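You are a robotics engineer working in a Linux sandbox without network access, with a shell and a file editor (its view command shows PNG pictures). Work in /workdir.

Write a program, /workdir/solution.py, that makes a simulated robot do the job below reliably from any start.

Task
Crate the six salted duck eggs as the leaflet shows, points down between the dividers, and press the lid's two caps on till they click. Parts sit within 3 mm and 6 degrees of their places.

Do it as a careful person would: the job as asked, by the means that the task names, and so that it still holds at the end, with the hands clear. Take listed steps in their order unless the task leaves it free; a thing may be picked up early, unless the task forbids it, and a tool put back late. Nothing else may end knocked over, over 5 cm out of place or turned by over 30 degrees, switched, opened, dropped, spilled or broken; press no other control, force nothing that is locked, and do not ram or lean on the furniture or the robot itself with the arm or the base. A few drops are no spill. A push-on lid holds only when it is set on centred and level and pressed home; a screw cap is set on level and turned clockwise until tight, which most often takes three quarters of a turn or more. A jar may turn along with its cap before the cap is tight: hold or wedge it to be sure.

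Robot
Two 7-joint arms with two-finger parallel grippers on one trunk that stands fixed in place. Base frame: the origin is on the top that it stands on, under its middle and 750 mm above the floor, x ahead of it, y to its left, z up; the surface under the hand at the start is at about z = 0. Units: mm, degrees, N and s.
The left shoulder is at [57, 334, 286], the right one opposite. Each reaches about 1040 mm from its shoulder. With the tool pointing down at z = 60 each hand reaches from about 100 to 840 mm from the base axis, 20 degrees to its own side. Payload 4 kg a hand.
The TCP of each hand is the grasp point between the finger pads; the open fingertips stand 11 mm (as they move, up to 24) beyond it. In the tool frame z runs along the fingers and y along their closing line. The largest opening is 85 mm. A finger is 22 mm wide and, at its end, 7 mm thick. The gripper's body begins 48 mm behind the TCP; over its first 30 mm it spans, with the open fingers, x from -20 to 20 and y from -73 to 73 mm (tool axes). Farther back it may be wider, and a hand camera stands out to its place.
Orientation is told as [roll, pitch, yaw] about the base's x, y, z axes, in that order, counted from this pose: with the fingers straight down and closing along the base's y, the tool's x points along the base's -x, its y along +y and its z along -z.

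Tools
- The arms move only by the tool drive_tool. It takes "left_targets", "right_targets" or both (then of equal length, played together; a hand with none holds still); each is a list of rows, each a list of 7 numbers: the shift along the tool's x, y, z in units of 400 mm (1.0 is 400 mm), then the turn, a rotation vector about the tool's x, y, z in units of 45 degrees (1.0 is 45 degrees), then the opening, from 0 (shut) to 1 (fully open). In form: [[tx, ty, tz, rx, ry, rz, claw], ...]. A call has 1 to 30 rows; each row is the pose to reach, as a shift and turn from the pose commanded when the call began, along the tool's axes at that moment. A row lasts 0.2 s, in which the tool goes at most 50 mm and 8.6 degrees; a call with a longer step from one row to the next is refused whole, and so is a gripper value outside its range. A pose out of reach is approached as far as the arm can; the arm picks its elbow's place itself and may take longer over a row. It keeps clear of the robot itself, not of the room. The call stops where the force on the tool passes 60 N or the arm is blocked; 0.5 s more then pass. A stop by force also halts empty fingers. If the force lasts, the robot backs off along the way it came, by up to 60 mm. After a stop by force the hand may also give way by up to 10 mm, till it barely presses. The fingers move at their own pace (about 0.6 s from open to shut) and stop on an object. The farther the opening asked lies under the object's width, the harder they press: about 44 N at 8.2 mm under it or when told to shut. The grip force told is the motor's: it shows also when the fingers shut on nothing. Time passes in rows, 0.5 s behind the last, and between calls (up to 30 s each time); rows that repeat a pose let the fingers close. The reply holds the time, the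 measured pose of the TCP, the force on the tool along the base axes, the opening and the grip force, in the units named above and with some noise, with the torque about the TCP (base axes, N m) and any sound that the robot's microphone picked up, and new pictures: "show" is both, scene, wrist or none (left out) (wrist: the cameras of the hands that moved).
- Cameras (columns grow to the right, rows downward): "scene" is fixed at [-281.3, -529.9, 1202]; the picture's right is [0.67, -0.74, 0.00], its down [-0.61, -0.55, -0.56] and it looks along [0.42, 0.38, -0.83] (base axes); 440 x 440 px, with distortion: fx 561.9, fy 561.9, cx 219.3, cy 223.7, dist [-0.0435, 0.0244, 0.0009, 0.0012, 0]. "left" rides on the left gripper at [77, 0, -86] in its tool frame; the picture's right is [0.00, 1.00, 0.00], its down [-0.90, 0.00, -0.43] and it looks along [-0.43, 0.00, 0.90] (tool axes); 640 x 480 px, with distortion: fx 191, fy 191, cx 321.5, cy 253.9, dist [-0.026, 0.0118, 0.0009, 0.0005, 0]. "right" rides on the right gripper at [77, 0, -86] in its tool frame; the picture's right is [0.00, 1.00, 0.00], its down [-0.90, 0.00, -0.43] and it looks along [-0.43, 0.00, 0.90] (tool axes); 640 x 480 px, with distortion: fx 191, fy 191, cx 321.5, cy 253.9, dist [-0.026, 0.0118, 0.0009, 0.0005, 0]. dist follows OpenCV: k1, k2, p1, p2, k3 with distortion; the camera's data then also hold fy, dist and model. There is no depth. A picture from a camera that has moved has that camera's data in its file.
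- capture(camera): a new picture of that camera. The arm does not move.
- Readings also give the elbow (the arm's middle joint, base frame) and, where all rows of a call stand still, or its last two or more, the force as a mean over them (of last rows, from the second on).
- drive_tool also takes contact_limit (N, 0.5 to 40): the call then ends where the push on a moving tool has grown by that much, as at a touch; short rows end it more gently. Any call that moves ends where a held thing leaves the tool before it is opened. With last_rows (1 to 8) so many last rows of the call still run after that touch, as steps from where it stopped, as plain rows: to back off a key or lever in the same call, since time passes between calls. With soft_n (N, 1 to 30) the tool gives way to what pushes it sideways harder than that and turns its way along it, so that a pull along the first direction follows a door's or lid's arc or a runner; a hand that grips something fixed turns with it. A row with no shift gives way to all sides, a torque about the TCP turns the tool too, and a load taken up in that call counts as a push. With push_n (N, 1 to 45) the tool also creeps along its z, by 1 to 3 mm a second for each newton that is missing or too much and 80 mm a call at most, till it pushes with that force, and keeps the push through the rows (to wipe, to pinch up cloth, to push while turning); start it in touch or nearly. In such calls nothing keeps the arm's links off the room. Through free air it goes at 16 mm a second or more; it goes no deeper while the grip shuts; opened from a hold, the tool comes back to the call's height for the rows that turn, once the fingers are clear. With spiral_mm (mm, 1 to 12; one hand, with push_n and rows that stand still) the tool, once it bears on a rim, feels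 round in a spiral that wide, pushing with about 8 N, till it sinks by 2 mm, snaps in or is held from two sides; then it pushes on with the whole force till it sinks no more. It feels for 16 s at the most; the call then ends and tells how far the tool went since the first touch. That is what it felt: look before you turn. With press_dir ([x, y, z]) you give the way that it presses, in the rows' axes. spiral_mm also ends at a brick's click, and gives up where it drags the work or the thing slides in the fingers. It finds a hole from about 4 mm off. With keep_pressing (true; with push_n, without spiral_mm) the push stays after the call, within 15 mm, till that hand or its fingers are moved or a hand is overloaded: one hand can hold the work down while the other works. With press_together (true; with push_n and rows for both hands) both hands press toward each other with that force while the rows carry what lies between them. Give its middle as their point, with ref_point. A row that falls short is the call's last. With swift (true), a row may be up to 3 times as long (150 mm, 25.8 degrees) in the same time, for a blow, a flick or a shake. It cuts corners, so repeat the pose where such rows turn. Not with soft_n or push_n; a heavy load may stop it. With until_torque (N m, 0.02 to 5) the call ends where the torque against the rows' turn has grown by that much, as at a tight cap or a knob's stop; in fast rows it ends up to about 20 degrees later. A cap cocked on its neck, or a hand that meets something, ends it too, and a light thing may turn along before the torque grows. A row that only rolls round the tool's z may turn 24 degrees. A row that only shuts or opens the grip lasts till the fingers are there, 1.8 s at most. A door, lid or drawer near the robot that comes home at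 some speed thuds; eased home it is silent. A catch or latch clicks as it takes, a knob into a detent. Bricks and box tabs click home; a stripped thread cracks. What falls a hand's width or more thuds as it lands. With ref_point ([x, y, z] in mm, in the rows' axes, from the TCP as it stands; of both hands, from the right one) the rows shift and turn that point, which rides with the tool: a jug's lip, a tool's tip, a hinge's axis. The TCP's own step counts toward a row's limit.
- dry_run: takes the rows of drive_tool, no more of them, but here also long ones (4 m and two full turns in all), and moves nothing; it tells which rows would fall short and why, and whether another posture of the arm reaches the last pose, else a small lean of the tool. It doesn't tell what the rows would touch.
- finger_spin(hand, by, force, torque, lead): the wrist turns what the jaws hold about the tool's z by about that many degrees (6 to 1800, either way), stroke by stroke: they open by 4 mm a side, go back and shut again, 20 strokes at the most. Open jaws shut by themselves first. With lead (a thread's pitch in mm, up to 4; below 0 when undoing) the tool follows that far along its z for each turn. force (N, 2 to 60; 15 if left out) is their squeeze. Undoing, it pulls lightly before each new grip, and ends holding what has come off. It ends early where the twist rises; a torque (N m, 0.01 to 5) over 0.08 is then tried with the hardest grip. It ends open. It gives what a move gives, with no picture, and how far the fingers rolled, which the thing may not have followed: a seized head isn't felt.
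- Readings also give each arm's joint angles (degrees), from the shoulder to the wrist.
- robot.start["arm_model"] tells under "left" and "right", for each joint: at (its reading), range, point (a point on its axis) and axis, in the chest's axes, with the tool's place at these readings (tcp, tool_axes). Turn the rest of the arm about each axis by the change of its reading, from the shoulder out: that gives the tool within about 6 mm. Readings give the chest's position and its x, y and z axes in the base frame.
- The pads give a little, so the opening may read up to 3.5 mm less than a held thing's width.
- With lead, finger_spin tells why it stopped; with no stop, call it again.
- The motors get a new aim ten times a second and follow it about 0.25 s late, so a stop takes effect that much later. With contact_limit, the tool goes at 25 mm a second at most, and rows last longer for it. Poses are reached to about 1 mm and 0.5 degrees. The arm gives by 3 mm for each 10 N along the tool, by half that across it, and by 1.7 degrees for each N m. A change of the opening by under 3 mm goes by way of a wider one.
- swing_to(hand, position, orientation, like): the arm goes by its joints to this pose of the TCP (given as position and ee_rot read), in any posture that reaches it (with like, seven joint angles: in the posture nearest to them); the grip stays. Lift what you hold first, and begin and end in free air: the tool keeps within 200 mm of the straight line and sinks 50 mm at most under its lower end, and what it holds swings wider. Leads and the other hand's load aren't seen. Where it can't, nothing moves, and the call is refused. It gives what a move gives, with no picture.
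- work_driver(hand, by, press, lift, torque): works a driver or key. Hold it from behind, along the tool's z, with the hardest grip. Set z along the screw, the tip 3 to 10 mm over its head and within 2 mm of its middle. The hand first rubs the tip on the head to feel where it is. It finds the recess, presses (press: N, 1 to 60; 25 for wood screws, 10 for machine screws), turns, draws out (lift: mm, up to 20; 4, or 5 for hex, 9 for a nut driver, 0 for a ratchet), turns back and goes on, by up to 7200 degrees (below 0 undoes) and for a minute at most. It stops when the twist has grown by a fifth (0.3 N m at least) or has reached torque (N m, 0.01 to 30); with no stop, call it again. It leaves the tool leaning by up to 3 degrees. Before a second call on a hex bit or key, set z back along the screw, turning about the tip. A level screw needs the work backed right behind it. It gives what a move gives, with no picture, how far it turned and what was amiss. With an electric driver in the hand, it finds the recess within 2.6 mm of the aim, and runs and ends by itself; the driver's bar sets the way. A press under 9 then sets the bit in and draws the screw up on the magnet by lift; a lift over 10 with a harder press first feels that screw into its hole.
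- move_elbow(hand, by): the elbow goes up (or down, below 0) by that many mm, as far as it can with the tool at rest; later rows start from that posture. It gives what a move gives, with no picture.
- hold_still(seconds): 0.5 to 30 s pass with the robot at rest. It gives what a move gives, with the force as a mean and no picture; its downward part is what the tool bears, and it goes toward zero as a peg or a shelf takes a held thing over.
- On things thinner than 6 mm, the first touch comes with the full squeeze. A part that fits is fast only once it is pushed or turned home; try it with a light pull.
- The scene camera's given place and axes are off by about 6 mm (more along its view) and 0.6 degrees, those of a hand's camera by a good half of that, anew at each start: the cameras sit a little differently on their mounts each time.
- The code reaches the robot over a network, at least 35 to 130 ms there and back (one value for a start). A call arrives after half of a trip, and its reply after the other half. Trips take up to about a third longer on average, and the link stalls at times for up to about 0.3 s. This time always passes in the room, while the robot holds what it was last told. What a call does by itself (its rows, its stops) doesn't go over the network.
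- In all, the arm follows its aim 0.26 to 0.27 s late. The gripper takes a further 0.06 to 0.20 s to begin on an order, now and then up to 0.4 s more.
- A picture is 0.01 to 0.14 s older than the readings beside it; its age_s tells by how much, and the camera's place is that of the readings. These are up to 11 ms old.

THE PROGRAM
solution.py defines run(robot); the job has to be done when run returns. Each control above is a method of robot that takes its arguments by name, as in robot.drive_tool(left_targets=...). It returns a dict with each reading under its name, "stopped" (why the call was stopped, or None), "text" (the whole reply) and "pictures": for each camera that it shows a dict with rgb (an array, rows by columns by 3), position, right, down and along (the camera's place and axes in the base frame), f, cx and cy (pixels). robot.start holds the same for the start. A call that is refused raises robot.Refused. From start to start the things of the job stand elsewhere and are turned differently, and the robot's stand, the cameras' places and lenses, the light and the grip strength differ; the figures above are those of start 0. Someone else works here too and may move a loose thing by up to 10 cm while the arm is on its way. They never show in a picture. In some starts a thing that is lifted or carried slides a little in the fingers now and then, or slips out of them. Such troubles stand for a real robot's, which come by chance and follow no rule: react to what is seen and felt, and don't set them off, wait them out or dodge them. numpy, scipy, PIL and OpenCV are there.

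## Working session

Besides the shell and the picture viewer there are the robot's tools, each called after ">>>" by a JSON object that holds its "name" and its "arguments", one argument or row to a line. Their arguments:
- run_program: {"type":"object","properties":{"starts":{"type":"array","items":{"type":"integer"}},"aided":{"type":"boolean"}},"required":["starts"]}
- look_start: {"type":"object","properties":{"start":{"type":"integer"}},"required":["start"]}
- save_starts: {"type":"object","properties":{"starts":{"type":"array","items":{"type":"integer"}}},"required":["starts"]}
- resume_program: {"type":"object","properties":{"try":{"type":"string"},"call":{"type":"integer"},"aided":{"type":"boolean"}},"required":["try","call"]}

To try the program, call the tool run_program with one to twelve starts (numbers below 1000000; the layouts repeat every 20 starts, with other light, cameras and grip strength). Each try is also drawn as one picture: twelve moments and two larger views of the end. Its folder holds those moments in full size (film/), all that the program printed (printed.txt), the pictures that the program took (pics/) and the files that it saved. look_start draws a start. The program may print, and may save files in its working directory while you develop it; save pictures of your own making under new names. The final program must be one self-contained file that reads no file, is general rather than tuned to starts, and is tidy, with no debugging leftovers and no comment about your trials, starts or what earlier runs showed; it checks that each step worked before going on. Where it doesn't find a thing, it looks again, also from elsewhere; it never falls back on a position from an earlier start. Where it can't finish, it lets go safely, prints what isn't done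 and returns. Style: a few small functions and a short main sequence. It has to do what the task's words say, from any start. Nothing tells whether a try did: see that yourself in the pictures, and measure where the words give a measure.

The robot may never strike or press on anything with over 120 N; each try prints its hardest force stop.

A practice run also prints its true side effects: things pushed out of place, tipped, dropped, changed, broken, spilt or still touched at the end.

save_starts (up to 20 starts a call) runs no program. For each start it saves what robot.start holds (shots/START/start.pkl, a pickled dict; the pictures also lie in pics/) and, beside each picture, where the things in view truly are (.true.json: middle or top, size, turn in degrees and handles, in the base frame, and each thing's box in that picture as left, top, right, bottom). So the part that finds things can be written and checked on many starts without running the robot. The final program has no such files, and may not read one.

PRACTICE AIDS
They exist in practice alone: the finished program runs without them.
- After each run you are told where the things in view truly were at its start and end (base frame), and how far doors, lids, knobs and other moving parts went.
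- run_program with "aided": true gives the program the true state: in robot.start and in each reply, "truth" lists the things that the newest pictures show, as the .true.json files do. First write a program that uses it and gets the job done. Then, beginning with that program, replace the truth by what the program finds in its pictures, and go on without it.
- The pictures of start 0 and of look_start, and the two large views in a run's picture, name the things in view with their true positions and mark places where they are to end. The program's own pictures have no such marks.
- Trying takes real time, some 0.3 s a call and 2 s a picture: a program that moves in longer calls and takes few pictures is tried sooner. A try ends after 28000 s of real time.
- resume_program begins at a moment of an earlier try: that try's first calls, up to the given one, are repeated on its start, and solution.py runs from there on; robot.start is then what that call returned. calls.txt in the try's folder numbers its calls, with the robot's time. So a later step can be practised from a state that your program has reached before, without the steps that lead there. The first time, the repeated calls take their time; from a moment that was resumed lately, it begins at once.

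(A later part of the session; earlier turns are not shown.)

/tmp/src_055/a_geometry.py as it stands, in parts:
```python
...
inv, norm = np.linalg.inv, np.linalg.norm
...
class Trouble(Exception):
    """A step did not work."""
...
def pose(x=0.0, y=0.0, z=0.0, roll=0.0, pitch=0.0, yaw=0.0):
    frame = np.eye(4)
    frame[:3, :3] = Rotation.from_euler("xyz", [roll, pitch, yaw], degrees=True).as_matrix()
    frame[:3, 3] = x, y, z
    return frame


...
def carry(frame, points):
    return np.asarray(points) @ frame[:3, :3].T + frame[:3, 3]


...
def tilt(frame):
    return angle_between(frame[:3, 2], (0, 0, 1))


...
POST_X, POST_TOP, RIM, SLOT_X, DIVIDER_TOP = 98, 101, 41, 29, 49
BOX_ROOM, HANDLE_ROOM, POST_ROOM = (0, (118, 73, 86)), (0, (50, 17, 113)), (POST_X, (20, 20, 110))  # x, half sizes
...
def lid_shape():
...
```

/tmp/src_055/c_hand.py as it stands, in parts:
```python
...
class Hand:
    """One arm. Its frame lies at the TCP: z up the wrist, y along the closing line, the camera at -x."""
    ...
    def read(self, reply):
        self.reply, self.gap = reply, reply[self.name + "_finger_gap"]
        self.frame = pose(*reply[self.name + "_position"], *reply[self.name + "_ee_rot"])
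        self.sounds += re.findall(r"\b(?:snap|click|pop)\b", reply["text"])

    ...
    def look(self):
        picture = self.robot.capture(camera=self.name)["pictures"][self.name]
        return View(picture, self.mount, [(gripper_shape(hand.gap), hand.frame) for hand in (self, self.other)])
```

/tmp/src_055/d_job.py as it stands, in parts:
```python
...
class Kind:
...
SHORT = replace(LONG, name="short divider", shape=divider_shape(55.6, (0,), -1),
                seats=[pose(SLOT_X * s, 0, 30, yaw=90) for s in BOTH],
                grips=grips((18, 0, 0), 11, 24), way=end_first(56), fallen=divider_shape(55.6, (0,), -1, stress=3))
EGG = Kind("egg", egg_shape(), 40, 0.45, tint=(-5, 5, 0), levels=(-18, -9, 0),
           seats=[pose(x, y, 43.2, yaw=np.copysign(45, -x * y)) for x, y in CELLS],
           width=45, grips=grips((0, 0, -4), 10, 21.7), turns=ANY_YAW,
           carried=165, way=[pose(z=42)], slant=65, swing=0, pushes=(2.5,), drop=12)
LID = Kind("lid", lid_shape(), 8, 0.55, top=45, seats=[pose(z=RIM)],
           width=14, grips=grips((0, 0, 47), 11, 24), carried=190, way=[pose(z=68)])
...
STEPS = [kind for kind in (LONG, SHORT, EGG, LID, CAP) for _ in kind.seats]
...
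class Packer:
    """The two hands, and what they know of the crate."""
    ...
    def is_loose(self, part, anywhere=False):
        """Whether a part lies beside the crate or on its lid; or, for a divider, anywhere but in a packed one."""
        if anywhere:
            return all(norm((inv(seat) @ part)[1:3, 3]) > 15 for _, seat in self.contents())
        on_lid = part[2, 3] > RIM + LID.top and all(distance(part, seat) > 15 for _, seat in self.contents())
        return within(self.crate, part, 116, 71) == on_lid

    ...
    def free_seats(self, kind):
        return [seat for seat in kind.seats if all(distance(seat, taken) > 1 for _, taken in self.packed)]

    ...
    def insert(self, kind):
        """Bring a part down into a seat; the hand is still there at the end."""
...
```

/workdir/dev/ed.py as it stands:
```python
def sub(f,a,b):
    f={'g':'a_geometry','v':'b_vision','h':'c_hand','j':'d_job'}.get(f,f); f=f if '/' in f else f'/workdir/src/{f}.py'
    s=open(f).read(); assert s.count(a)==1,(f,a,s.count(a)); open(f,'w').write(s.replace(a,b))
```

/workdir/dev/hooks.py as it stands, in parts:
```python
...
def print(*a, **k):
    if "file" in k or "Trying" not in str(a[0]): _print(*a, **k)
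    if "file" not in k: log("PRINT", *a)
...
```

View /tmp/m1.png

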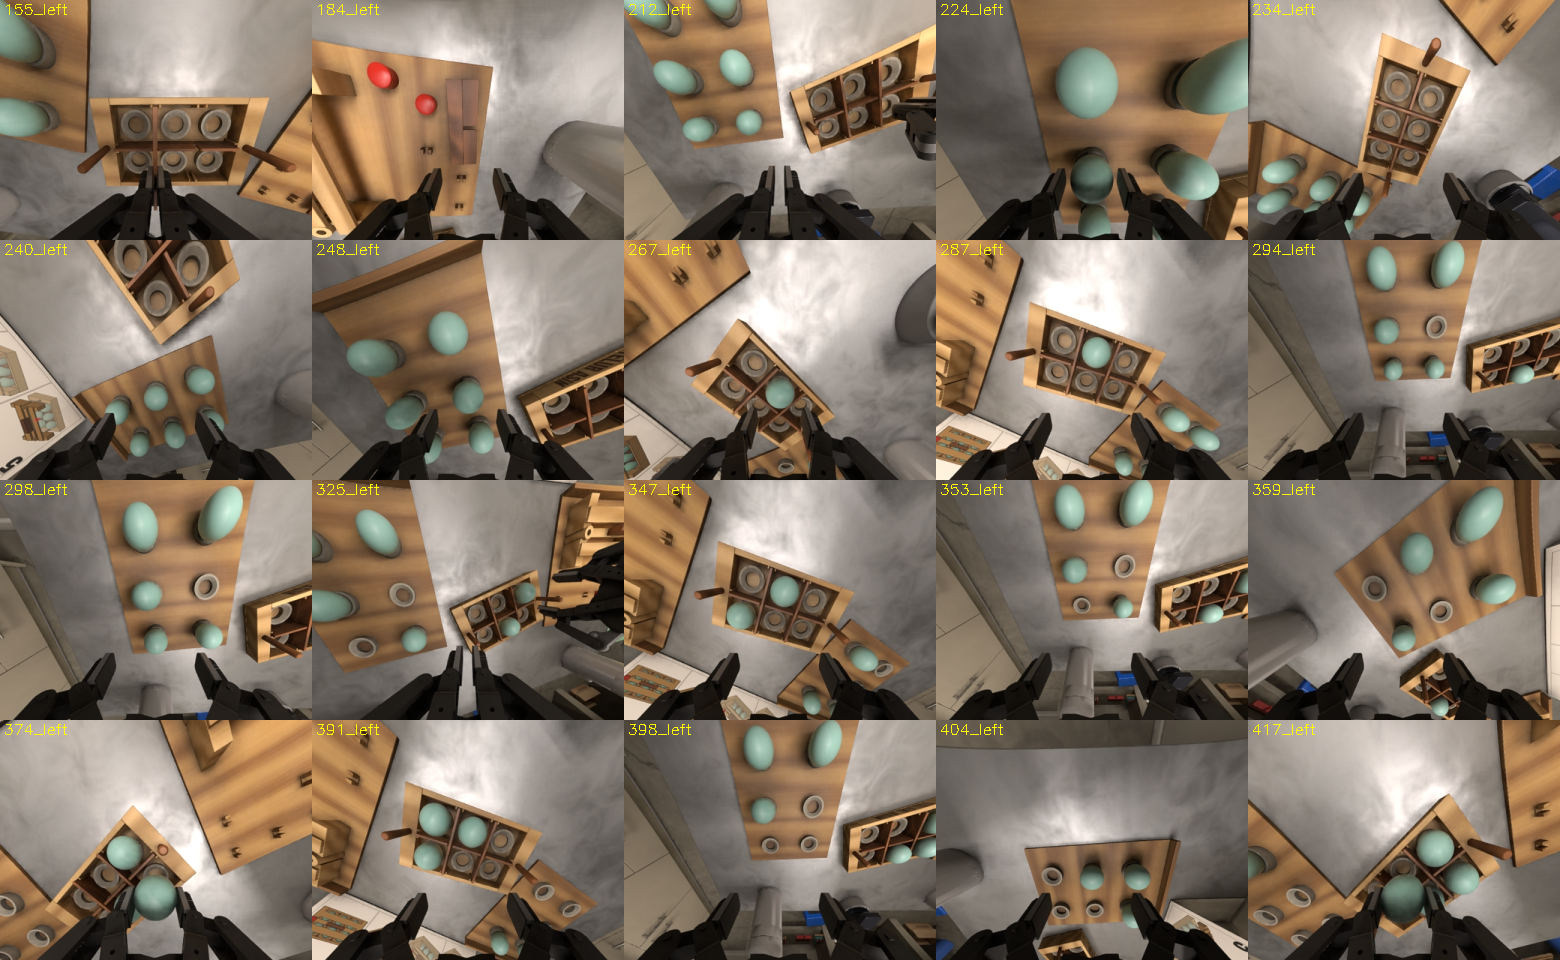

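View /tmp/m2.png

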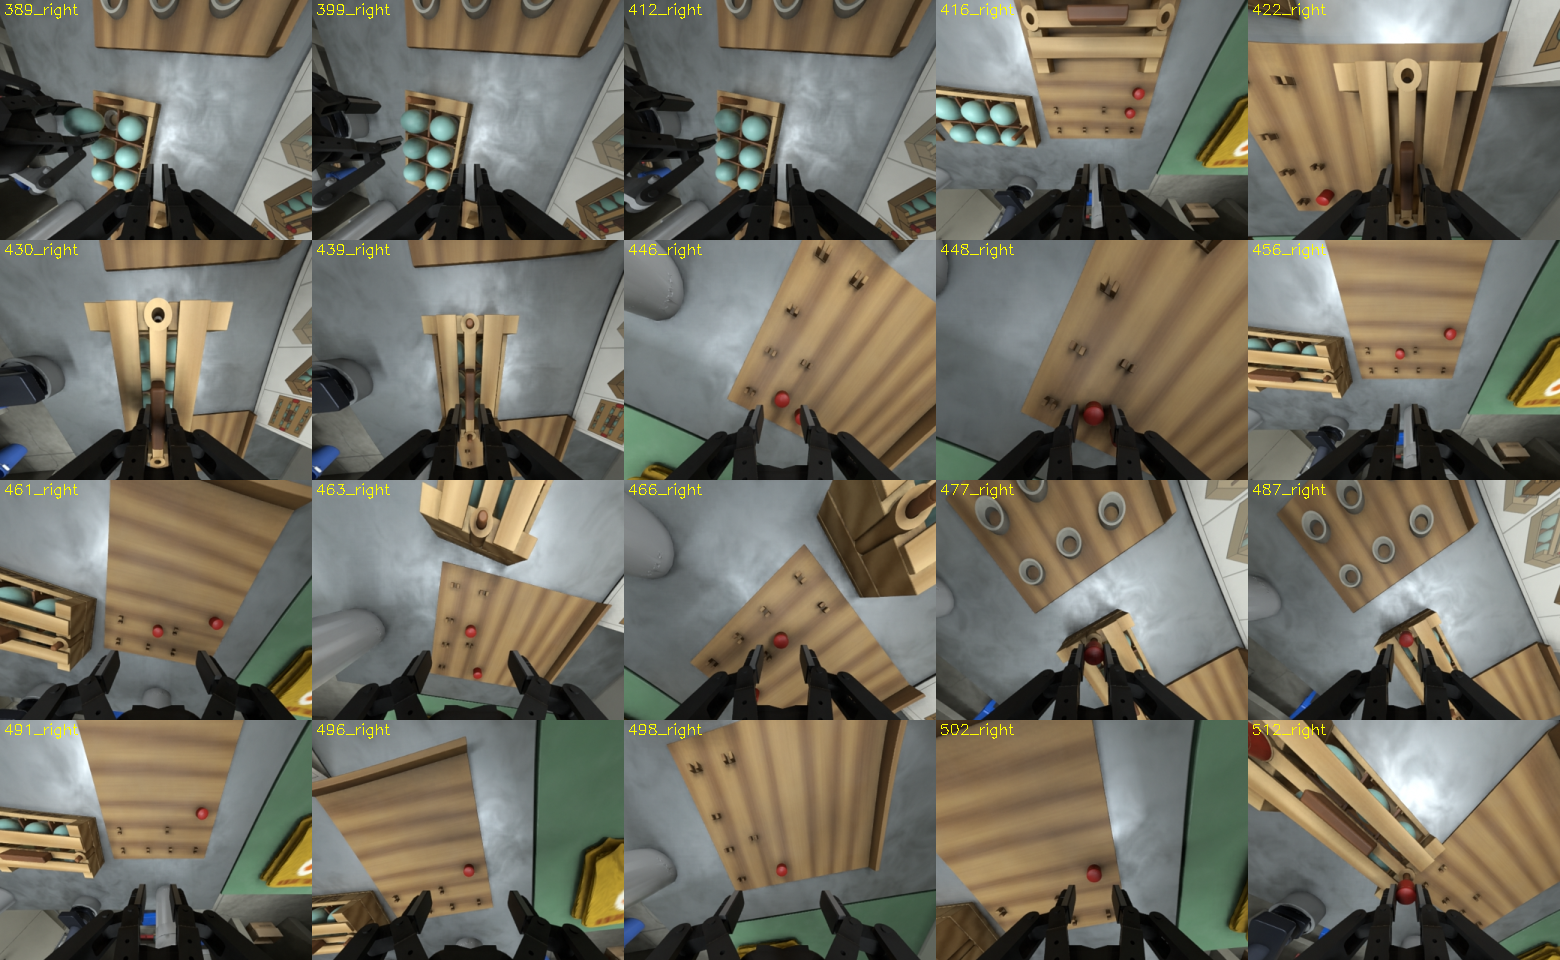

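```bash
cd /workdir && python3 - <<'E'
import glob,re,numpy as np,collections
rows=[]
for f in sorted(glob.glob('runs/0*/log.txt')):
    n=int(f[5:8])
    if n<25: continue
    kind=None; last=None
    for l in open(f):
        if '=====' in l: kind=l.split('=====')[1].strip()
        m=re.match(r'(\d+) drive (\w) [\d.]+ (\{.*?\})? ?\[(.*?)\].* g ([\d.-]+) ([\d.-]+)',l)
        if not m: continue
        p=np.array(eval(m.group(4))); 
        if 'left the tool' in l and last is not None:
            rows.append((kind,round(np.hypot(*(p-last)[:2])),round((p-last)[2]),f[5:-8])); last=None
        elif float(m.group(6))>10 and last is None and p[2]<140: last=p; h=m.group(2)
        elif last is not None and m.group(2)==h and float(m.group(6))<2: last=None
d=collections.defaultdict(list)
for k,a,b,f in rows: d[k].append((a,b) if k!='lid' else (a,b,f))
for k in d: print(k,sorted(d[k]))
E
ls dev
```

```text
egg [(0, 6), (0, 40), (0, 40), (0, 40), (1, 6), (1, 41), (2, 5), (16, 133), (18, 154), (87, 118), (101, 116), (113, 119), (128, 117), (130, 117), (153, 112), (188, 119)]
long divider [(1, 40), (1, 41)]
cap [(1, 38), (75, 51), (97, 139), (185, 124), (200, 152), (201, 83), (334, 138)]
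short divider [(0, 40), (0, 41), (47, 130)]
None [(1, 40)]
B
F
L
P
R
S
agree.py
ba.py
capcases.py
core.py
cr.py
ed.py
exset.pkl
exset.py
extest.py
geo.py
hooks.py
inhand.py
lib0.py
measure.py
measure2.py
mont.py
pv.py
scores.py
slips.py
t1.py
t10.py
t11.py
t12.py
t13.py
t14.py
t15.py
t16.py
t2.py
t20.py
t21.py
t22.py
t23.py
t24.py
t25.py
t3.py
t4.py
t5.py
t6.py
t7.py
t8.py
t9.py
t_flat.py
tri.py
x1.py
x2.py
x3.py
x_div.py
x_div2.py
x_drop.py
x_res.py
x_res2.py
x_round.py
x_slip.py
```

```bash
cd /workdir && cat dev/x_drop.py | head -30; grep -l "lid dropped" runs/*/log.txt | head; grep -h -B3 -A3 "left the tool" runs/0[0-2]*/log.txt 2>/dev/null | grep -c "left the tool"; cat > dev/x_lid.py <<'E'

# deliberate slips of the lid
STEPS[:] = [LID]
SLIPS = [0]
_travel = Hand.travel
_pick = Packer.pick
ARM = []
def pick(self, kind, part, grip):
    _pick(self, kind, part, grip)
    self.vain_searches = max(self.vain_searches, 4)
    if len(self.packed) in SLIPS and kind in STEPS: SLIPS.remove(len(self.packed)); ARM.append((self.worker, kind))
Packer.pick = pick
def travel(hand, *a):
    if not (ARM and ARM[0][0] is hand): return _travel(hand, *a)
    kind = ARM.pop()[1]; robot = hand.robot; rng = np.random.default_rng()
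    class R:
        def drive_tool(s, **kw):
            rows = kw[hand.name + "_targets"]; n = len(rows); k = int(rng.integers(2, n)); rows = [list(r) for r in (rows + rows[-1:] * 3)[:k + 3]][:30]
            for r in rows[k:]: r[6] = (kind.width + 12) / 85
            hand.read(robot.drive_tool(**{hand.name + "_targets": rows})); hand.robot = robot; hand.aim = hand.frame; hand.opening = kind.width + 12
            robot.hold_still(seconds=1); hand.look()
            raise Trouble("%s dropped at row %d/%d %s" % (kind.name, k, n, [(np.int32(t["centre"]).tolist(), t["tilt"]) for t in SPY[0].truth if t["name"].endswith("lid")]))
    hand.robot = R(); _travel(hand, *a)
Hand.travel = travel
_persist = Packer.persist
def persist(self, action, *a, tries=6): return _persist(self, action, *a, tries=1 if tries == 4 else tries)
Packer.persist = persist
E
dev/B dev/x_lid.py
```

```text
def run(robot):
    p = Packer(robot); rng = np.random.default_rng(int(robot.start["left_position"][0] * 10))
    for hand in p.hands: p.persist(hand.get_ready)
    for hand in p.hands: p.persist(p.calibrate, hand)
    for kind in (EGG, LONG, SHORT, CAP, LID):
        scout = p.left if kind is EGG else p.right
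        parts = p.find(scout, kind)
        for part, seat in zip(parts, kind.seats):
            try:
                p.worker, p.seat = scout, seat
                _, turned, grip = min(((*easiest(scout, part, kind.turns, g), g) for g in kind.grips), key=lambda o: o[0] + tilt(o[2]) / 20)
                p.pick(kind, turned, grip); hand = scout
                p.seat = inv(p.crate) @ easiest(hand, p.goal, kind.seatings, inv(hand.load))[1]
                hover = raised(p.goal @ kind.way[0] @ inv(hand.load), 5); hand.other.make_way(hover)
                class R:
                    def drive_tool(s, **kw):
                        rows = kw[hand.name + "_targets"]; k = int(rng.integers(2, max(3, min(12, len(rows) - 2)))); rows = rows[:k + 3]
                        for r in rows[k:]: r[6] = (kind.width + 12) / 85
                        robot.drive_tool(**{hand.name + "_targets": rows}); raise Trouble("dropped at row %d" % k)
                hand.robot = R()
                hand.travel(hover, 190 if kind is LID else 175)
            except Trouble as t:
                scout.robot = robot; scout.read(robot.hold_still(seconds=2)); scout.aim = scout.frame; scout.opening = kind.width + 12
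                scout.look(); log("DROP", kind.name, t)
                if scout.frame[2, 3] < 150: scout.rise(80)
    for hand in p.hands:
        for x, y, pitch in ((300, 0, -12), (370, 0, 0), (250, -110, -10), (300, 110, -8)):
            vantage = pose(x, hand.side * (y + 290), 230, pitch=pitch, yaw=180)
runs/024_start0/log.txt
runs/024_start12/log.txt
runs/024_start5/log.txt
runs/031_start46/log.txt
runs/032_start42/log.txt
runs/032_start43/log.txt
runs/032_start44/log.txt
21
```

>>> {"name": "run_program", "arguments": {
  "starts": [100,101,102,103,104,105,106,107],
  "aided": true
}}

```text
start 100: the program ran to its end; ended at 902 s after 317 calls; force stops 0; side effects: none; picture: runs/056_start100/film.png
truly, at the start (base frame, mm): egg crate middle [282.0, 41.0, 51.0], turned -95.0 degrees; salted duck egg middle [225.0, 384.0, 40.0], turned -94.0 degrees; salted duck egg middle [219.0, 284.0, 40.0], turned -94.0 degrees; salted duck egg middle [310.0, 378.0, 40.0], turned -94.0 degrees; salted duck egg middle [304.0, 279.0, 40.0], turned -94.0 degrees; salted duck egg middle [395.0, 373.0, 40.0], turned -94.0 degrees; salted duck egg middle [388.0, 273.0, 40.0], turned -94.0 degrees; long divider middle [255.0, -205.0, 29.0], turned -90.0 degrees; short divider middle [200.0, -179.0, 29.0], turned 0.0 degrees; short divider middle [200.0, -311.0, 29.0], turned 0.0 degrees; slatted lid middle [400.0, -245.0, 43.0], turned -90.0 degrees; post cap middle [250.0, -330.0, 18.0], turned -90.0 degrees; post cap middle [295.0, -355.0, 18.0], turned -90.0 degrees; egg crate leaflet middle [596.0, 59.0, 133.0], turned -90.0 degrees; crate parts board middle [330.0, -245.0, 15.0], turned -90.0 degrees; egg board middle [322.0, 327.0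, 15.0], turned -94.0 degrees
truly, at the end (base frame, mm): egg crate middle [281.0, 41.0, 51.0], turned -95.0 degrees; salted duck egg middle [225.0, 384.0, 40.0], turned -94.0 degrees; salted duck egg middle [219.0, 284.0, 40.0], turned -94.0 degrees; salted duck egg middle [310.0, 378.0, 40.0], turned -94.0 degrees; salted duck egg middle [304.0, 279.0, 40.0], turned -94.0 degrees; salted duck egg middle [395.0, 373.0, 40.0], turned -94.0 degrees; salted duck egg middle [388.0, 273.0, 40.0], turned -94.0 degrees; long divider middle [255.0, -205.0, 29.0], turned -90.0 degrees; short divider middle [200.0, -179.0, 29.0], turned 0.0 degrees; short divider middle [200.0, -311.0, 29.0], turned 0.0 degrees; slatted lid middle [289.0, 12.0, 84.0], turned -92.0 degrees; post cap middle [250.0, -330.0, 18.0], turned -90.0 degrees; post cap middle [295.0, -355.0, 18.0], turned -90.0 degrees; egg board middle [322.0, 327.0, 15.0], turned -94.0 degrees; crate parts board middle [330.0, -245.0, 15.0], turned -90.0 degrees; egg crate leaflet middle [596.0, 59.0, 133.0], turned -90.0 degrees
Stopped: no lid is to be seen. Not done: lid

start 101: the program ran to its end; ended at 318 s after 115 calls; force stops 0; side effects: none; picture: runs/056_start101/film.png
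truly, at the start (base frame, mm): egg crate middle [296.0, 2.0, 51.0], turned -76.0 degrees; salted duck egg middle [277.0, 339.0, 40.0], turned -93.0 degrees; salted duck egg middle [273.0, 239.0, 40.0], turned -93.0 degrees; salted duck egg middle [362.0, 335.0, 40.0], turned -93.0 degrees; salted duck egg middle [357.0, 235.0, 40.0], turned -93.0 degrees; salted duck egg middle [447.0, 331.0, 40.0], turned -93.0 degrees; salted duck egg middle [442.0, 231.0, 40.0], turned -93.0 degrees; long divider middle [287.0, -266.0, 29.0], turned -90.0 degrees; short divider middle [232.0, -239.0, 29.0], turned 0.0 degrees; short divider middle [231.0, -371.0, 29.0], turned 0.0 degrees; slatted lid middle [431.0, -307.0, 43.0], turned -90.0 degrees; post cap middle [281.0, -391.0, 18.0], turned -90.0 degrees; post cap middle [325.0, -416.0, 18.0], turned -90.0 degrees; egg board middle [375.0, 285.0, 15.0], turned -93.0 degrees; egg crate leaflet middle [650.0, 22.0, 133.0], turned -90.0 degrees; crate parts board middle [361.0, -306.0, 15.0], turned -90.0 degrees
truly, at the end (base frame, mm): egg crate middle [197.0, 10.0, 51.0], turned -77.0 degrees; salted duck egg middle [277.0, 339.0, 40.0], turned -93.0 degrees; salted duck egg middle [273.0, 239.0, 40.0], turned -93.0 degrees; salted duck egg middle [362.0, 335.0, 40.0], turned -93.0 degrees; salted duck egg middle [357.0, 235.0, 40.0], turned -93.0 degrees; salted duck egg middle [447.0, 331.0, 40.0], turned -93.0 degrees; salted duck egg middle [442.0, 231.0, 40.0], turned -93.0 degrees; long divider middle [287.0, -266.0, 29.0], turned -90.0 degrees; short divider middle [232.0, -239.0, 29.0], turned 0.0 degrees; short divider middle [231.0, -371.0, 29.0], turned 0.0 degrees; slatted lid middle [196.0, 9.0, 76.0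], turned -77.0 degrees; post cap middle [281.0, -391.0, 18.0], turned -90.0 degrees; post cap middle [325.0, -416.0, 18.0], turned -90.0 degrees; egg board middle [375.0, 285.0, 15.0], turned -93.0 degrees; crate parts board middle [361.0, -306.0, 15.0], turned -90.0 degrees; egg crate leaflet middle [650.0, 22.0, 133.0], turned -90.0 degrees
The crate is packed and both caps have clicked.

start 102: the program ran to its end; ended at 434 s after 141 calls; force stops 0; side effects: none; picture: runs/056_start102/film.png
truly, at the start (base frame, mm): egg crate middle [344.0, 5.0, 51.0], turned 62.0 degrees; salted duck egg middle [268.0, 328.0, 40.0], turned -92.0 degrees; salted duck egg middle [264.0, 228.0, 40.0], turned -92.0 degrees; salted duck egg middle [353.0, 325.0, 40.0], turned -92.0 degrees; salted duck egg middle [349.0, 225.0, 40.0], turned -92.0 degrees; salted duck egg middle [438.0, 322.0, 40.0], turned -92.0 degrees; salted duck egg middle [434.0, 222.0, 40.0], turned -92.0 degrees; long divider middle [305.0, -255.0, 29.0], turned -90.0 degrees; short divider middle [250.0, -229.0, 29.0], turned 0.0 degrees; short divider middle [250.0, -361.0, 29.0], turned 0.0 degrees; slatted lid middle [450.0, -295.0, 43.0], turned -90.0 degrees; post cap middle [301.0, -398.0, 18.0], turned 63.0 degrees; post cap middle [345.0, -405.0, 18.0], turned -90.0 degrees; egg board middle [366.0, 274.0, 15.0], turned -92.0 degrees; crate parts board middle [380.0, -295.0, 15.0], turned -90.0 degrees; egg crate leaflet middle [646.0, 9.0, 133.0], turned -90.0 degrees
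truly, at the end (base frame, mm): egg crate middle [344.0, 5.0, 51.0], turned 62.0 degrees; salted duck egg middle [268.0, 328.0, 40.0], turned -92.0 degrees; salted duck egg middle [264.0, 228.0, 40.0], turned -92.0 degrees; salted duck egg middle [353.0, 325.0, 40.0], turned -92.0 degrees; salted duck egg middle [349.0, 225.0, 40.0], turned -92.0 degrees; salted duck egg middle [438.0, 322.0, 40.0], turned -92.0 degrees; salted duck egg middle [434.0, 222.0, 40.0], turned -92.0 degrees; long divider middle [307.0, -254.0, 29.0], turned -90.0 degrees; short divider middle [250.0, -229.0, 29.0], turned 0.0 degrees; short divider middle [250.0, -361.0, 29.0], turned 0.0 degrees; slatted lid middle [344.0, 6.0, 76.0], turned 62.0 degrees; post cap middle [301.0, -398.0, 18.0], turned 63.0 degrees; post cap middle [345.0, -405.0, 18.0], turned -90.0 degrees; crate parts board middle [380.0, -295.0, 15.0], turned -90.0 degrees; egg board middle [366.0, 274.0, 15.0], turned -92.0 degrees; egg crate leaflet middle [646.0, 9.0, 133.0], turned -90.0 degrees
The crate is packed and both caps have clicked.

start 103: the program ran to its end; ended at 1239 s after 356 calls; force stops 0; side effects: none; picture: runs/056_start103/film.png
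truly, at the start (base frame, mm): egg crate middle [349.0, 114.0, 51.0], turned -125.0 degrees; salted duck egg middle [275.0, 437.0, 40.0], turned -92.0 degrees; salted duck egg middle [270.0, 338.0, 40.0], turned -92.0 degrees; salted duck egg middle [360.0, 434.0, 40.0], turned -92.0 degrees; salted duck egg middle [355.0, 334.0, 40.0], turned -92.0 degrees; salted duck egg middle [444.0, 430.0, 40.0], turned -92.0 degrees; salted duck egg middle [440.0, 330.0, 40.0], turned -92.0 degrees; long divider middle [288.0, -173.0, 29.0], turned -96.0 degrees; short divider middle [236.0, -142.0, 29.0], turned -6.0 degrees; short divider middle [223.0, -273.0, 29.0], turned -6.0 degrees; slatted lid middle [430.0, -216.0, 43.0], turned -91.0 degrees; post cap middle [270.0, -297.0, 18.0], turned -96.0 degrees; post cap middle [313.0, -327.0, 18.0], turned -96.0 degrees; crate parts board middle [358.0, -221.0, 15.0], turned -96.0 degrees; egg board middle [372.0, 383.0, 15.0], turned -92.0 degrees; egg crate leaflet middle [646.0, 109.0, 133.0], turned -90.0 degrees
truly, at the end (base frame, mm): egg crate middle [350.0, 113.0, 51.0], turned -125.0 degrees; salted duck egg middle [275.0, 437.0, 40.0], turned -92.0 degrees; salted duck egg middle [270.0, 338.0, 40.0], turned -92.0 degrees; salted duck egg middle [360.0, 434.0, 40.0], turned -92.0 degrees; salted duck egg middle [355.0, 334.0, 40.0], turned -92.0 degrees; salted duck egg middle [444.0, 430.0, 40.0], turned -92.0 degrees; salted duck egg middle [440.0, 330.0, 40.0], turned -92.0 degrees; long divider middle [288.0, -173.0, 29.0], turned -96.0 degrees; short divider middle [236.0, -142.0, 29.0], turned -6.0 degrees; short divider middle [223.0, -273.0, 29.0], turned -6.0 degrees; slatted lid middle [349.0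, 114.0, 76.0], turned -125.0 degrees; post cap middle [270.0, -297.0, 18.0], turned -96.0 degrees; post cap middle [313.0, -327.0, 18.0], turned -96.0 degrees; egg board middle [372.0, 383.0, 15.0], turned -92.0 degrees; crate parts board middle [358.0, -221.0, 15.0], turned -96.0 degrees; folded yellow t-shirt middle [242.0, -630.0, 31.0], turned -89.0 degrees
The crate is packed and both caps have clicked.

start 104: the program ran to its end; ended at 275 s after 101 calls; force stops 0; side effects: none; picture: runs/056_start104/film.png
truly, at the start (base frame, mm): egg crate middle [330.0, 1.0, 51.0], turned -100.0 degrees; salted duck egg middle [261.0, 359.0, 40.0], turned -93.0 degrees; salted duck egg middle [256.0, 260.0, 40.0], turned -93.0 degrees; salted duck egg middle [346.0, 355.0, 40.0], turned -93.0 degrees; salted duck egg middle [341.0, 255.0, 40.0], turned -93.0 degrees; salted duck egg middle [431.0, 350.0, 40.0], turned -93.0 degrees; salted duck egg middle [426.0, 250.0, 40.0], turned -93.0 degrees; long divider middle [281.0, -265.0, 29.0], turned -96.0 degrees; short divider middle [229.0, -233.0, 29.0], turned -6.0 degrees; short divider middle [214.0, -365.0, 29.0], turned -6.0 degrees; slatted lid middle [420.0, -321.0, 43.0], turned -96.0 degrees; post cap middle [262.0, -389.0, 18.0], turned -96.0 degrees; post cap middle [304.0, -419.0, 18.0], turned -96.0 degrees; egg crate leaflet middle [646.0, 9.0, 133.0], turned -90.0 degrees; crate parts board middle [351.0, -313.0, 15.0], turned -96.0 degrees; egg board middle [359.0, 304.0, 15.0], turned -93.0 degrees
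truly, at the end (base frame, mm): egg crate middle [330.0, 1.0, 51.0], turned -100.0 degrees; salted duck egg middle [261.0, 359.0, 40.0], turned -93.0 degrees; salted duck egg middle [256.0, 260.0, 40.0], turned -93.0 degrees; salted duck egg middle [346.0, 355.0, 40.0], turned -93.0 degrees; salted duck egg middle [341.0, 255.0, 40.0], turned -93.0 degrees; salted duck egg middle [431.0, 350.0, 40.0], turned -93.0 degrees; salted duck egg middle [426.0, 250.0, 40.0], turned -93.0 degrees; long divider middle [281.0, -265.0, 29.0], turned -96.0 degrees; short divider middle [229.0, -233.0, 29.0], turned -6.0 degrees; short divider middle [214.0, -365.0, 29.0], turned -6.0 degrees; slatted lid middle [330.0, 1.0, 76.0], turned 80.0 degrees; post cap middle [262.0, -389.0, 18.0], turned -96.0 degrees; post cap middle [304.0, -419.0, 18.0], turned -96.0 degrees; egg board middle [359.0, 304.0, 15.0], turned -93.0 degrees; crate parts board middle [351.0, -313.0, 15.0], turned -96.0 degrees; egg crate leaflet middle [646.0, 9.0, 133.0], turned -90.0 degrees
The crate is packed and both caps have clicked.

start 105: the program ran to its end; ended at 172 s after 73 calls; force stops 0; side effects: none; picture: runs/056_start105/film.png
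truly, at the start (base frame, mm): egg crate middle [291.0, 125.0, 51.0], turned -73.0 degrees; salted duck egg middle [230.0, 465.0, 40.0], turned -90.0 degrees; salted duck egg middle [230.0, 365.0, 40.0], turned -90.0 degrees; salted duck egg middle [315.0, 465.0, 40.0], turned -90.0 degrees; salted duck egg middle [315.0, 365.0, 40.0], turned -90.0 degrees; salted duck egg middle [400.0, 465.0, 40.0], turned -90.0 degrees; salted duck egg middle [400.0, 365.0, 40.0], turned -90.0 degrees; long divider middle [243.0, -123.0, 29.0], turned -89.0 degrees; short divider middle [188.0, -98.0, 29.0], turned 1.0 degrees; short divider middle [190.0, -230.0, 29.0], turned 1.0 degrees; slatted lid middle [389.0, -160.0, 43.0], turned -89.0 degrees; post cap middle [240.0, -248.0, 18.0], turned -89.0 degrees; post cap middle [299.0, -278.0, 18.0], turned -156.0 degrees; egg board middle [330.0, 415.0, 15.0], turned -90.0 degrees; crate parts board middle [319.0, -162.0, 15.0], turned -89.0 degrees; egg crate leaflet middle [596.0, 159.0, 133.0], turned -90.0 degrees
truly, at the end (base frame, mm): egg crate middle [292.0, 126.0, 51.0], turned -73.0 degrees; salted duck egg middle [230.0, 465.0, 40.0], turned -90.0 degrees; salted duck egg middle [230.0, 365.0, 40.0], turned -90.0 degrees; salted duck egg middle [315.0, 465.0, 40.0], turned -90.0 degrees; salted duck egg middle [315.0, 365.0, 40.0], turned -90.0 degrees; salted duck egg middle [400.0, 465.0, 40.0], turned -90.0 degrees; salted duck egg middle [400.0, 365.0, 40.0], turned -90.0 degrees; long divider middle [243.0, -123.0, 29.0], turned -89.0 degrees; short divider middle [188.0, -98.0, 29.0], turned 1.0 degrees; short divider middle [190.0, -230.0, 29.0], turned 1.0 degrees; slatted lid middle [292.0, 125.0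, 76.0], turned -73.0 degrees; post cap middle [240.0, -248.0, 18.0], turned -89.0 degrees; post cap middle [299.0, -278.0, 18.0], turned -156.0 degrees; egg board middle [330.0, 415.0, 15.0], turned -90.0 degrees; crate parts board middle [319.0, -162.0, 15.0], turned -89.0 degrees; folded yellow t-shirt middle [192.0, -580.0, 31.0], turned -89.0 degrees
The crate is packed and both caps have clicked.

start 106: the program ran to its end; ended at 789 s after 275 calls; force stops 0; side effects: none; picture: runs/056_start106/film.png
truly, at the start (base frame, mm): egg crate middle [294.0, 33.0, 51.0], turned -98.0 degrees; salted duck egg middle [219.0, 358.0, 40.0], turned -92.0 degrees; salted duck egg middle [216.0, 258.0, 40.0], turned -92.0 degrees; salted duck egg middle [304.0, 355.0, 40.0], turned -92.0 degrees; salted duck egg middle [301.0, 255.0, 40.0], turned -92.0 degrees; salted duck egg middle [389.0, 352.0, 40.0], turned -92.0 degrees; salted duck egg middle [386.0, 252.0, 40.0], turned -92.0 degrees; long divider middle [221.0, -272.0, 29.0], turned -87.0 degrees; short divider middle [165.0, -249.0, 29.0], turned 3.0 degrees; short divider middle [171.0, -381.0, 29.0], turned 3.0 degrees; slatted lid middle [368.0, -305.0, 43.0], turned -87.0 degrees; post cap middle [222.0, -397.0, 18.0], turned -87.0 degrees; post cap middle [268.0, -420.0, 18.0], turned -87.0 degrees; egg crate leaflet middle [596.0, 9.0, 133.0], turned -90.0 degrees; egg board middle [318.0, 304.0, 15.0], turned -92.0 degrees; crate parts board middle [298.0, -308.0, 15.0], turned -87.0 degrees
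truly, at the end (base frame, mm): egg crate middle [294.0, 33.0, 51.0], turned -98.0 degrees; salted duck egg middle [219.0, 358.0, 40.0], turned -92.0 degrees; salted duck egg middle [216.0, 258.0, 40.0], turned -92.0 degrees; salted duck egg middle [304.0, 355.0, 40.0], turned -92.0 degrees; salted duck egg middle [301.0, 255.0, 40.0], turned -92.0 degrees; salted duck egg middle [389.0, 352.0, 40.0], turned -92.0 degrees; salted duck egg middle [386.0, 252.0, 40.0], turned -92.0 degrees; long divider middle [221.0, -272.0, 29.0], turned -87.0 degrees; short divider middle [165.0, -249.0, 29.0], turned 3.0 degrees; short divider middle [171.0, -381.0, 29.0], turned 3.0 degrees; slatted lid middle [295.0, 13.0, 88.0], turned -96.0 degrees; post cap middle [222.0, -397.0, 18.0], turned -87.0 degrees; post cap middle [268.0, -420.0, 18.0], turned -87.0 degrees; egg board middle [318.0, 304.0, 15.0], turned -92.0 degrees; crate parts board middle [298.0, -308.0, 15.0], turned -87.0 degrees; egg crate leaflet middle [596.0, 9.0, 133.0], turned -90.0 degrees
Stopped: no lid is to be seen. Not done: lid

start 107: the program ran to its end; ended at 164 s after 70 calls; force stops 0; side effects: none; picture: runs/056_start107/film.png
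truly, at the start (base frame, mm): egg crate middle [291.0, 10.0, 51.0], turned -73.0 degrees; salted duck egg middle [268.0, 314.0, 40.0], turned -87.0 degrees; salted duck egg middle [272.0, 214.0, 40.0], turned -87.0 degrees; salted duck egg middle [353.0, 317.0, 40.0], turned -87.0 degrees; salted duck egg middle [357.0, 217.0, 40.0], turned -87.0 degrees; salted duck egg middle [438.0, 321.0, 40.0], turned -87.0 degrees; salted duck egg middle [442.0, 221.0, 40.0], turned -87.0 degrees; long divider middle [305.0, -255.0, 29.0], turned -90.0 degrees; short divider middle [250.0, -229.0, 29.0], turned 0.0 degrees; short divider middle [250.0, -361.0, 29.0], turned 0.0 degrees; slatted lid middle [450.0, -295.0, 43.0], turned -90.0 degrees; post cap middle [300.0, -380.0, 18.0], turned -90.0 degrees; post cap middle [345.0, -405.0, 18.0], turned -90.0 degrees; crate parts board middle [380.0, -295.0, 15.0], turned -90.0 degrees; egg board middle [370.0, 268.0, 15.0], turned -88.0 degrees; egg crate leaflet middle [650.0, 22.0, 133.0], turned -90.0 degrees
truly, at the end (base frame, mm): egg crate middle [292.0, 11.0, 51.0], turned -73.0 degrees; salted duck egg middle [268.0, 314.0, 40.0], turned -87.0 degrees; salted duck egg middle [272.0, 214.0, 40.0], turned -87.0 degrees; salted duck egg middle [353.0, 317.0, 40.0], turned -87.0 degrees; salted duck egg middle [357.0, 217.0, 40.0], turned -87.0 degrees; salted duck egg middle [438.0, 321.0, 40.0], turned -87.0 degrees; salted duck egg middle [442.0, 221.0, 40.0], turned -87.0 degrees; long divider middle [305.0, -255.0, 29.0], turned -90.0 degrees; short divider middle [250.0, -229.0, 29.0], turned 0.0 degrees; short divider middle [250.0, -361.0, 29.0], turned 0.0 degrees; slatted lid middle [292.0, 11.0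, 76.0], turned -73.0 degrees; post cap middle [300.0, -380.0, 18.0], turned -90.0 degrees; post cap middle [345.0, -405.0, 18.0], turned -90.0 degrees; crate parts board middle [380.0, -295.0, 15.0], turned -90.0 degrees; egg board middle [370.0, 268.0, 15.0], turned -88.0 degrees; egg crate leaflet middle [650.0, 22.0, 133.0], turned -90.0 degrees
The crate is packed and both caps have clicked.
```

```bash
cd /workdir && cat src/*.py > solution.py; dev/P 56
```

```text
100: @36 lid dropped at row 8/10 [([289, 12, 84], 12)]; @179 no lid seen; @316 Stopped: no lid seen.; @317 FINAL 247/0 263/0 207/0 184/0 183/0 241/0 241/0 299/0 298/0 31/12 477/0 286/0
101: @15 three views of crate do not agree; @45 lid dropped at row 4/14 [([376, -230, 39], 2)]; @115 FINAL 290/0 280/0 223/0 214/0 177/0 258/0 227/0 306/0 281/0 1/0 514/0 322/0
102: @37 lid dropped at row 7/10 [([379, -83, 61], 10)]; @141 FINAL 262/7 223/0 281/0 285/0 262/0 235/0 208/0 183/0 155/0 1/0 326/0 504/0
103: @39 lid dropped at row 8/12 [([375, -3, 61], 10)]; @98 SLIP; @98 right hand stopped; @356 FINAL 293/0 308/0 251/0 157/0 189/0 206/0 239/0 257/0 286/0 1/0 515/0 340/0
104: @36 lid dropped at row 7/12 [([368, -147, 61], 10)]; @101 FINAL 270/0 283/0 227/0 194/0 204/0 252/0 260/0 310/0 316/0 0/0 500/0 308/0
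105: @39 lid dropped at row 2/10 [([385, -146, 43], 0)]; @73 FINAL 254/0 269/0 226/0 193/0 175/0 250/0 230/0 305/0 287/0 1/0 475/0 302/0
106: @36 lid dropped at row 11/12 [([295, 13, 88], 6)]; @173 no lid seen; @274 Stopped: no lid seen.; @275 FINAL 314/0 338/0 282/0 163/0 171/0 221/0 227/0 279/0 284/0 23/6 540/0 347/0
107: @36 lid dropped at row 6/14 [([425, -158, 39], 2)]; @70 FINAL 266/0 270/0 218/0 158/0 142/0 212/0 200/0 267/0 254/0 0/0 493/0 309/0
```

```bash
cd /workdir && cat dev/x_res2.py dev/x_res.py; grep -n "===== lid" -A14 runs/046_start5224/log.txt | cut -c1-150; for s in 5224 5225 5228 5229 5231 5232 5233 5234; do echo $s $(grep -B6 "===== lid" runs/046_start$s/log.txt | grep -E "^[0-9]" | tail -1 | cut -c1-30); done
```

```text
def run(robot):
    p = Packer(robot)
    for hand in p.hands[::-1]: hand.station(pose(360, 330 * hand.side, 200, yaw=180))
    for hand in p.hands: p.persist(p.calibrate, hand)
    p.astray.append(LONG); SLIPS.clear()
    try: p.persist(p.insert, LONG, tries=2); p.release(LONG)
    except (Trouble, Lost) as t: print(t)

def run(robot):
    p = Packer(robot)
    for hand in p.hands: hand.rise(60)
    for hand in p.hands: hand.make_way()
    for hand in p.hands: p.persist(p.calibrate, hand)
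    p.packed.append((LONG, LONG.seats[0]))
    T = [t for t in SPY[0].truth if t["name"] == "short divider"]
    p.packed += [(SHORT, s) for s in SHORT.seats if any(norm((p.crate @ s)[:3, 3] - t["centre"]) < 5 for t in T)]
    p.astray.append(SHORT); p.nests[SHORT] = pose(250, -229, 29, yaw=90)
    try: p.persist(p.insert, SHORT, tries=3); p.release(SHORT)
    except Trouble as t: print(t)
5224
5225
5228
5229
5231
5232
5233
5234grep: runs/046_start5224/log.txt: No such file or directory
grep: runs/046_start5224/log.txt: No such file or directory
grep: runs/046_start5225/log.txt: No such file or directory
grep: runs/046_start5228/log.txt: No such file or directory
grep: runs/046_start5229/log.txt: No such file or directory
grep: runs/046_start5231/log.txt: No such file or directory
grep: runs/046_start5232/log.txt: No such file or directory
grep: runs/046_start5233/log.txt: No such file or directory
grep: runs/046_start5234/log.txt: No such file or directory
```

```bash
cd /workdir && python3 - <<'E'
import sys; sys.path.insert(0,'dev')
from ed import sub
sub('j','''LID = Kind("lid", lid_shape(), 8, 0.55, top=45, seats=[pose(z=RIM)],''','''LID = Kind("lid", lid_shape(), 8, 0.55, top=45, levels=(-2, 18, 44), seats=[pose(z=RIM)],''')
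sub('j','''            if found := [part for part in found if not kind.seats or self.is_loose(part, tilt(part) > 45)]:
                yield found
''','''            if kind.seats and len(kind.seats) > 1:
                found = [part for part in found if self.is_loose(part, tilt(part) > 45)]
            if found:
                yield found
''')
sub('j','''if self.is_loose(part, kind.plate) == self.is_loose(guess, kind.plate):''','''if kind is LID or self.is_loose(part, kind.plate) == self.is_loose(guess, kind.plate):''')
sub('j','''        room = [POST_ROOM] if self.free_seats(SHORT) else [POST_ROOM, BOX_ROOM, HANDLE_ROOM]
''','''        room = [POST_ROOM] + [BOX_ROOM] * (not self.free_seats(SHORT)) + [HANDLE_ROOM] * (not self.free_seats(LID))
''')
E
for d in runs/04[35]_*; do [ -f $d/log.txt ] && echo $d $(grep -B9 "===== lid" $d/log.txt | grep -E "^[0-9]" | tail -1 | cut -c1-30); done; grep -n "===== lid" -B12 -A30 runs/043_start200/log.txt | cut -c1-170
```

```text
runs/043_start200 268 capture right
runs/043_start201 289 capture right
runs/043_start202 303 capture right
runs/043_start203 328 capture right
runs/043_start204 300 capture right
runs/043_start205 269 capture right
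runs/043_start206 287 capture right
runs/043_start207 333 capture right
runs/043_start208 328 capture right
runs/043_start209 278 capture right
runs/043_start210 432 capture right
runs/043_start211 295 capture right
509-262 drive l 499.8  [241.7, -6.9, 79.2] [0.0, 15.0, 130.3] F [-0.5, 0.9, -0.3] g 44.1 21.4 j [72, 25, 10, 131, -4, 9, -9]
510-263 drive l 501.9 {'contact_limit': 2.5} [241.4, -7.2, 73.0] [-0.1, 15.0, 130.3] F [-0.9, 0.0, -0.2] g 44.1 21.5 j [72, 26, 10, 131, -5, 7, -9] stopped in row 6 (left
511-    lowered l15:10.0
512-264 drive l 503.2  [241.4, -7.1, 73.0] [-0.1, 15.0, 130.3] F [-0.6, 0.0, 0.3] g 50.5 0.1 j [72, 26, 10, 131, -5, 7, -9]
513-265 drive l 504.3  [242.2, -7.1, 109.3] [-0.1, 15.0, 130.3] F [0.1, -0.2, -0.8] g 50.5 0.0 j [74, 20, 12, 129, -3, 15, -10]
514-266 drive l 505.1  [243.0, -7.4, 129.2] [-0.1, 15.0, 130.3] F [0.4, 0.8, -1.0] g 50.5 0.0 j [75, 17, 14, 128, -2, 20, -11]
515-267 capture left
516-268 capture right
517-    fit 2 [220 130 101] [281.   42.6   0.    0.    0.  -94.7] d [-0.4 -0.   0.   0.   0.   0. ] score 0.77
518-    fit 2 [220 130 101] [281.   42.6   0.    0.    0.  -94.7] d [ 0.  0.  0.  0.  0. -0.] score 0.83
519-    fit 2 [45 45 62] [246.7 -12.5  43.2   0.5   1.8 130.3] d [ 0.3 -0.1 -0.   0.5  1.8 -0. ] score 0.59
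520-    RESULT egg [ 0.3 -0.1 -0.   0.5  1.8  0. ] tilt 1.8
521:    ===== lid
522-269 drive r 508.9  [379.2, -330.8, 201.0] [-0.1, 0.1, 179.7] F [-0.2, 0.4, 0.6] g 10.0 0.1 j [-20, 10, -23, 117, 5, 52, -5]
523-270 drive l 512.8  [381.4, 329.2, 199.4] [-0.1, -0.2, 179.8] F [-0.7, 0.0, 0.1] g 50.5 0.1 j [37, 11, 44, 118, -10, 53, 12]
524-271 swing l 515.6  [380.4, 329.5, 199.7] [-0.1, -0.2, 179.8] F [-0.1, 0.8, 0.2] g 50.5 0.1 j [1, 9, 1, 117, 0, 52, 0]
525-272 drive r 517.9  [300.9, -292.0, 229.6] [0.0, -12.0, -179.8] F [0.3, 0.6, 0.2] g 10.0 0.1 j [-16, 7, -26, 116, 1, 68, -10]
526-273 swing r 519.8  [300.9, -289.8, 229.7] [0.0, -11.9, -179.8] F [-0.1, -0.2, -0.7] g 10.0 0.0 j [3, 6, -4, 117, -1, 68, -7]
527-274 capture right
528-    fit 1 [220 129  73] [ 408.  -245.7    8.     0.     0.   -90.1] d [ 0.7  0.5  0.   0.   0.  -0.1] score 0.73
529-    fit 1 [220 129  73] [ 382.2 -247.1    8.     0.     0.   -90. ] d [-0.5  2.2  0.   0.   0.   2.5] score 0.32
530-    fit 1 [220 129  73] [ 433.6 -247.1    8.     0.     0.   -90.1] d [ 2.1  1.1  0.   0.   0.  -0.1] score 0.36
531-    fit 1 [220 129  73] [ 408.  -224.2    8.     0.     0.   -90.1] d [ 4.2  0.5  0.   0.   0.  -0.1] score 0.41
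532-275 drive r 524.2  [408.1, -246.3, 159.8] [0.0, 0.0, -89.9] F [-0.1, 0.0, -0.4] g 34.3 0.0 j [-1, 19, -18, 115, 8, 47, 67]
533-276 drive r 526.2 {'contact_limit': 6} [407.7, -246.5, 129.0] [0.0, 0.0, -90.1] F [-0.6, 0.2, -0.2] g 34.3 0.0 j [0, 22, -17, 117, 10, 41, 65]
534-277 capture right
535-    fit 1 [220 129  73] [ 408.4 -245.9    8.     0.     0.   -90.2] d [ 0.2  0.4  0.   0.   0.  -0.1] score 0.71
536-278 drive r 529.5 {'contact_limit': 4} [408.3, -246.1, 79.2] [0.0, 0.0, -90.1] F [-0.1, 0.4, 0.2] g 26.7 0.1 j [2, 28, -15, 120, 13, 31, 62]
537-279 capture right
538-    fit 1 [220 129  73] [ 408.  -246.     8.     0.     0.   -90.1] d [ 0.1 -0.3  0.   0.   0.   0. ] score 0.71
539-280 drive r 531.2  [408.1, -246.4, 79.3] [0.0, 0.0, -90.6] F [0.2, -0.1, 1.4] g 14.1 16.1 j [2, 28, -14, 120, 13, 31, 62]
540-281 drive r 532.9  [408.0, -246.5, 118.9] [0.1, 0.0, -90.6] F [-0.4, -0.2, -1.5] g 14.1 16.5 j [0, 23, -17, 118, 11, 39, 64]
541-282 drive r 535.6  [280.8, 43.6, 190.2] [0.0, 0.0, -94.8] F [0.0, 0.6, -1.5] g 14.1 17.2 j [41, 26, -25, 98, 12, 58, 13]
542-283 drive r 536.5 {'contact_limit': 6} [281.6, 42.3, 185.0] [0.0, 0.2, -94.7] F [-0.2, -0.4, -1.2] g 14.1 16.6 j [41, 26, -25, 99, 13, 57, 14]
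543-284 drive l 540.5  [426.7, 141.4, 256.8] [16.8, 6.3, 86.2] F [-0.5, -0.4, 0.6] g 10.5 0.0 j [6, 28, -21, 82, -1, 83, 69]
544-285 drive l 542.4  [427.7, 83.0, 215.9] [16.8, 6.3, 86.1] F [-0.4, -0.5, 0.8] g 10.5 0.0 j [12, 34, -21, 82, -1, 77, 63]
545-286 capture left
546-287 capture right
547-    fit 2 [220 130 101] [281.3  41.9   0.    0.    0.  -94.8] d [ 0.6  0.4  0.   0.   0.  -0. ] score 0.65
548-    fit 2 [220 130 101] [281.3  41.9   0.    0.    0.  -94.8] d [-0.  0.  0.  0.  0.  0.] score 0.65
549-    fit 2 [220 129  73] [282.1  43.4 114.2   0.    0.3 -94.7] d [-0.5  0.4  0.5  0.   0.1  0. ] score 0.73
550-    held right [ -0.9   0.4 -70.8   0.    0.1   0. ]
551-288 drive r 543.9  [281.3, 40.7, 180.3] [-0.3, -0.2, -94.7] F [0.7, 0.5, -1.3] g 14.1 16.5 j [41, 27, -25, 99, 13, 56, 14]
```

```bash
cd /workdir && cat > dev/x_all.py <<'E'

# deliberate slips: one egg, the lid, one cap
RNG = np.random.default_rng()
SLIPS = [8, 9, 10 + int(RNG.integers(2))]
_travel = Hand.travel
_pick = Packer.pick
ARM = []
def pick(self, kind, part, grip):
    _pick(self, kind, part, grip)
    self.vain_searches = max(self.vain_searches, 4)
    if len(self.packed) in SLIPS and kind in STEPS: SLIPS.remove(len(self.packed)); ARM.append((self.worker, kind))
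Packer.pick = pick
def travel(hand, *a):
    if not (ARM and ARM[0][0] is hand): return _travel(hand, *a)
    kind = ARM.pop()[1]; robot = hand.robot; rng = np.random.default_rng()
    class R:
        def drive_tool(s, **kw):
            rows = kw[hand.name + "_targets"]; n = len(rows)
            k = min(n, 27, int(rng.integers(3, 8) if kind is EGG else rng.integers(n - 4, n) if kind is LID else rng.integers(4, 15))); rows = [list(r) for r in (rows + rows[-1:] * 3)[:k + 3]][:30]
            for r in rows[k:]: r[6] = (kind.width + 12) / 85
            hand.read(robot.drive_tool(**{hand.name + "_targets": rows})); hand.robot = robot; hand.aim = hand.frame; hand.opening = kind.width + 12
            robot.hold_still(seconds=1); hand.look()
            raise Trouble("%s dropped %d/%d %s" % (kind.name, k, n, [(np.int32(t["centre"]).tolist(), t["tilt"]) for t in SPY[0].truth if t["name"].endswith("lid") and kind is LID] or ""))
    hand.robot = R(); _travel(hand, *a)
Hand.travel = travel
_pf = Packer.pick_fallen
def pick_fallen(self, kind, f):
    t = min(SPY[0].truth, key=lambda t: norm(f[:3, 3] - t["centre"]) + 999 * (not t["name"].endswith(kind.name)))
    s = "PRINT pf %s %s t%.0f/%d e%.0f" % (kind.name, f[:3, 3].astype(int), tilt(f), t["tilt"], norm(carry(f, (0, 0, 35 * (kind is LID))) - t["centre"]))
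    try: _pf(self, kind, f); log(s, "ok>%.0f" % tilt(self.worker.source))
    except Trouble as t: log(s, str(t)[4:30]); raise
Packer.pick_fallen = pick_fallen
E
dev/B dev/x_all.py
```

```text
(no output)
```

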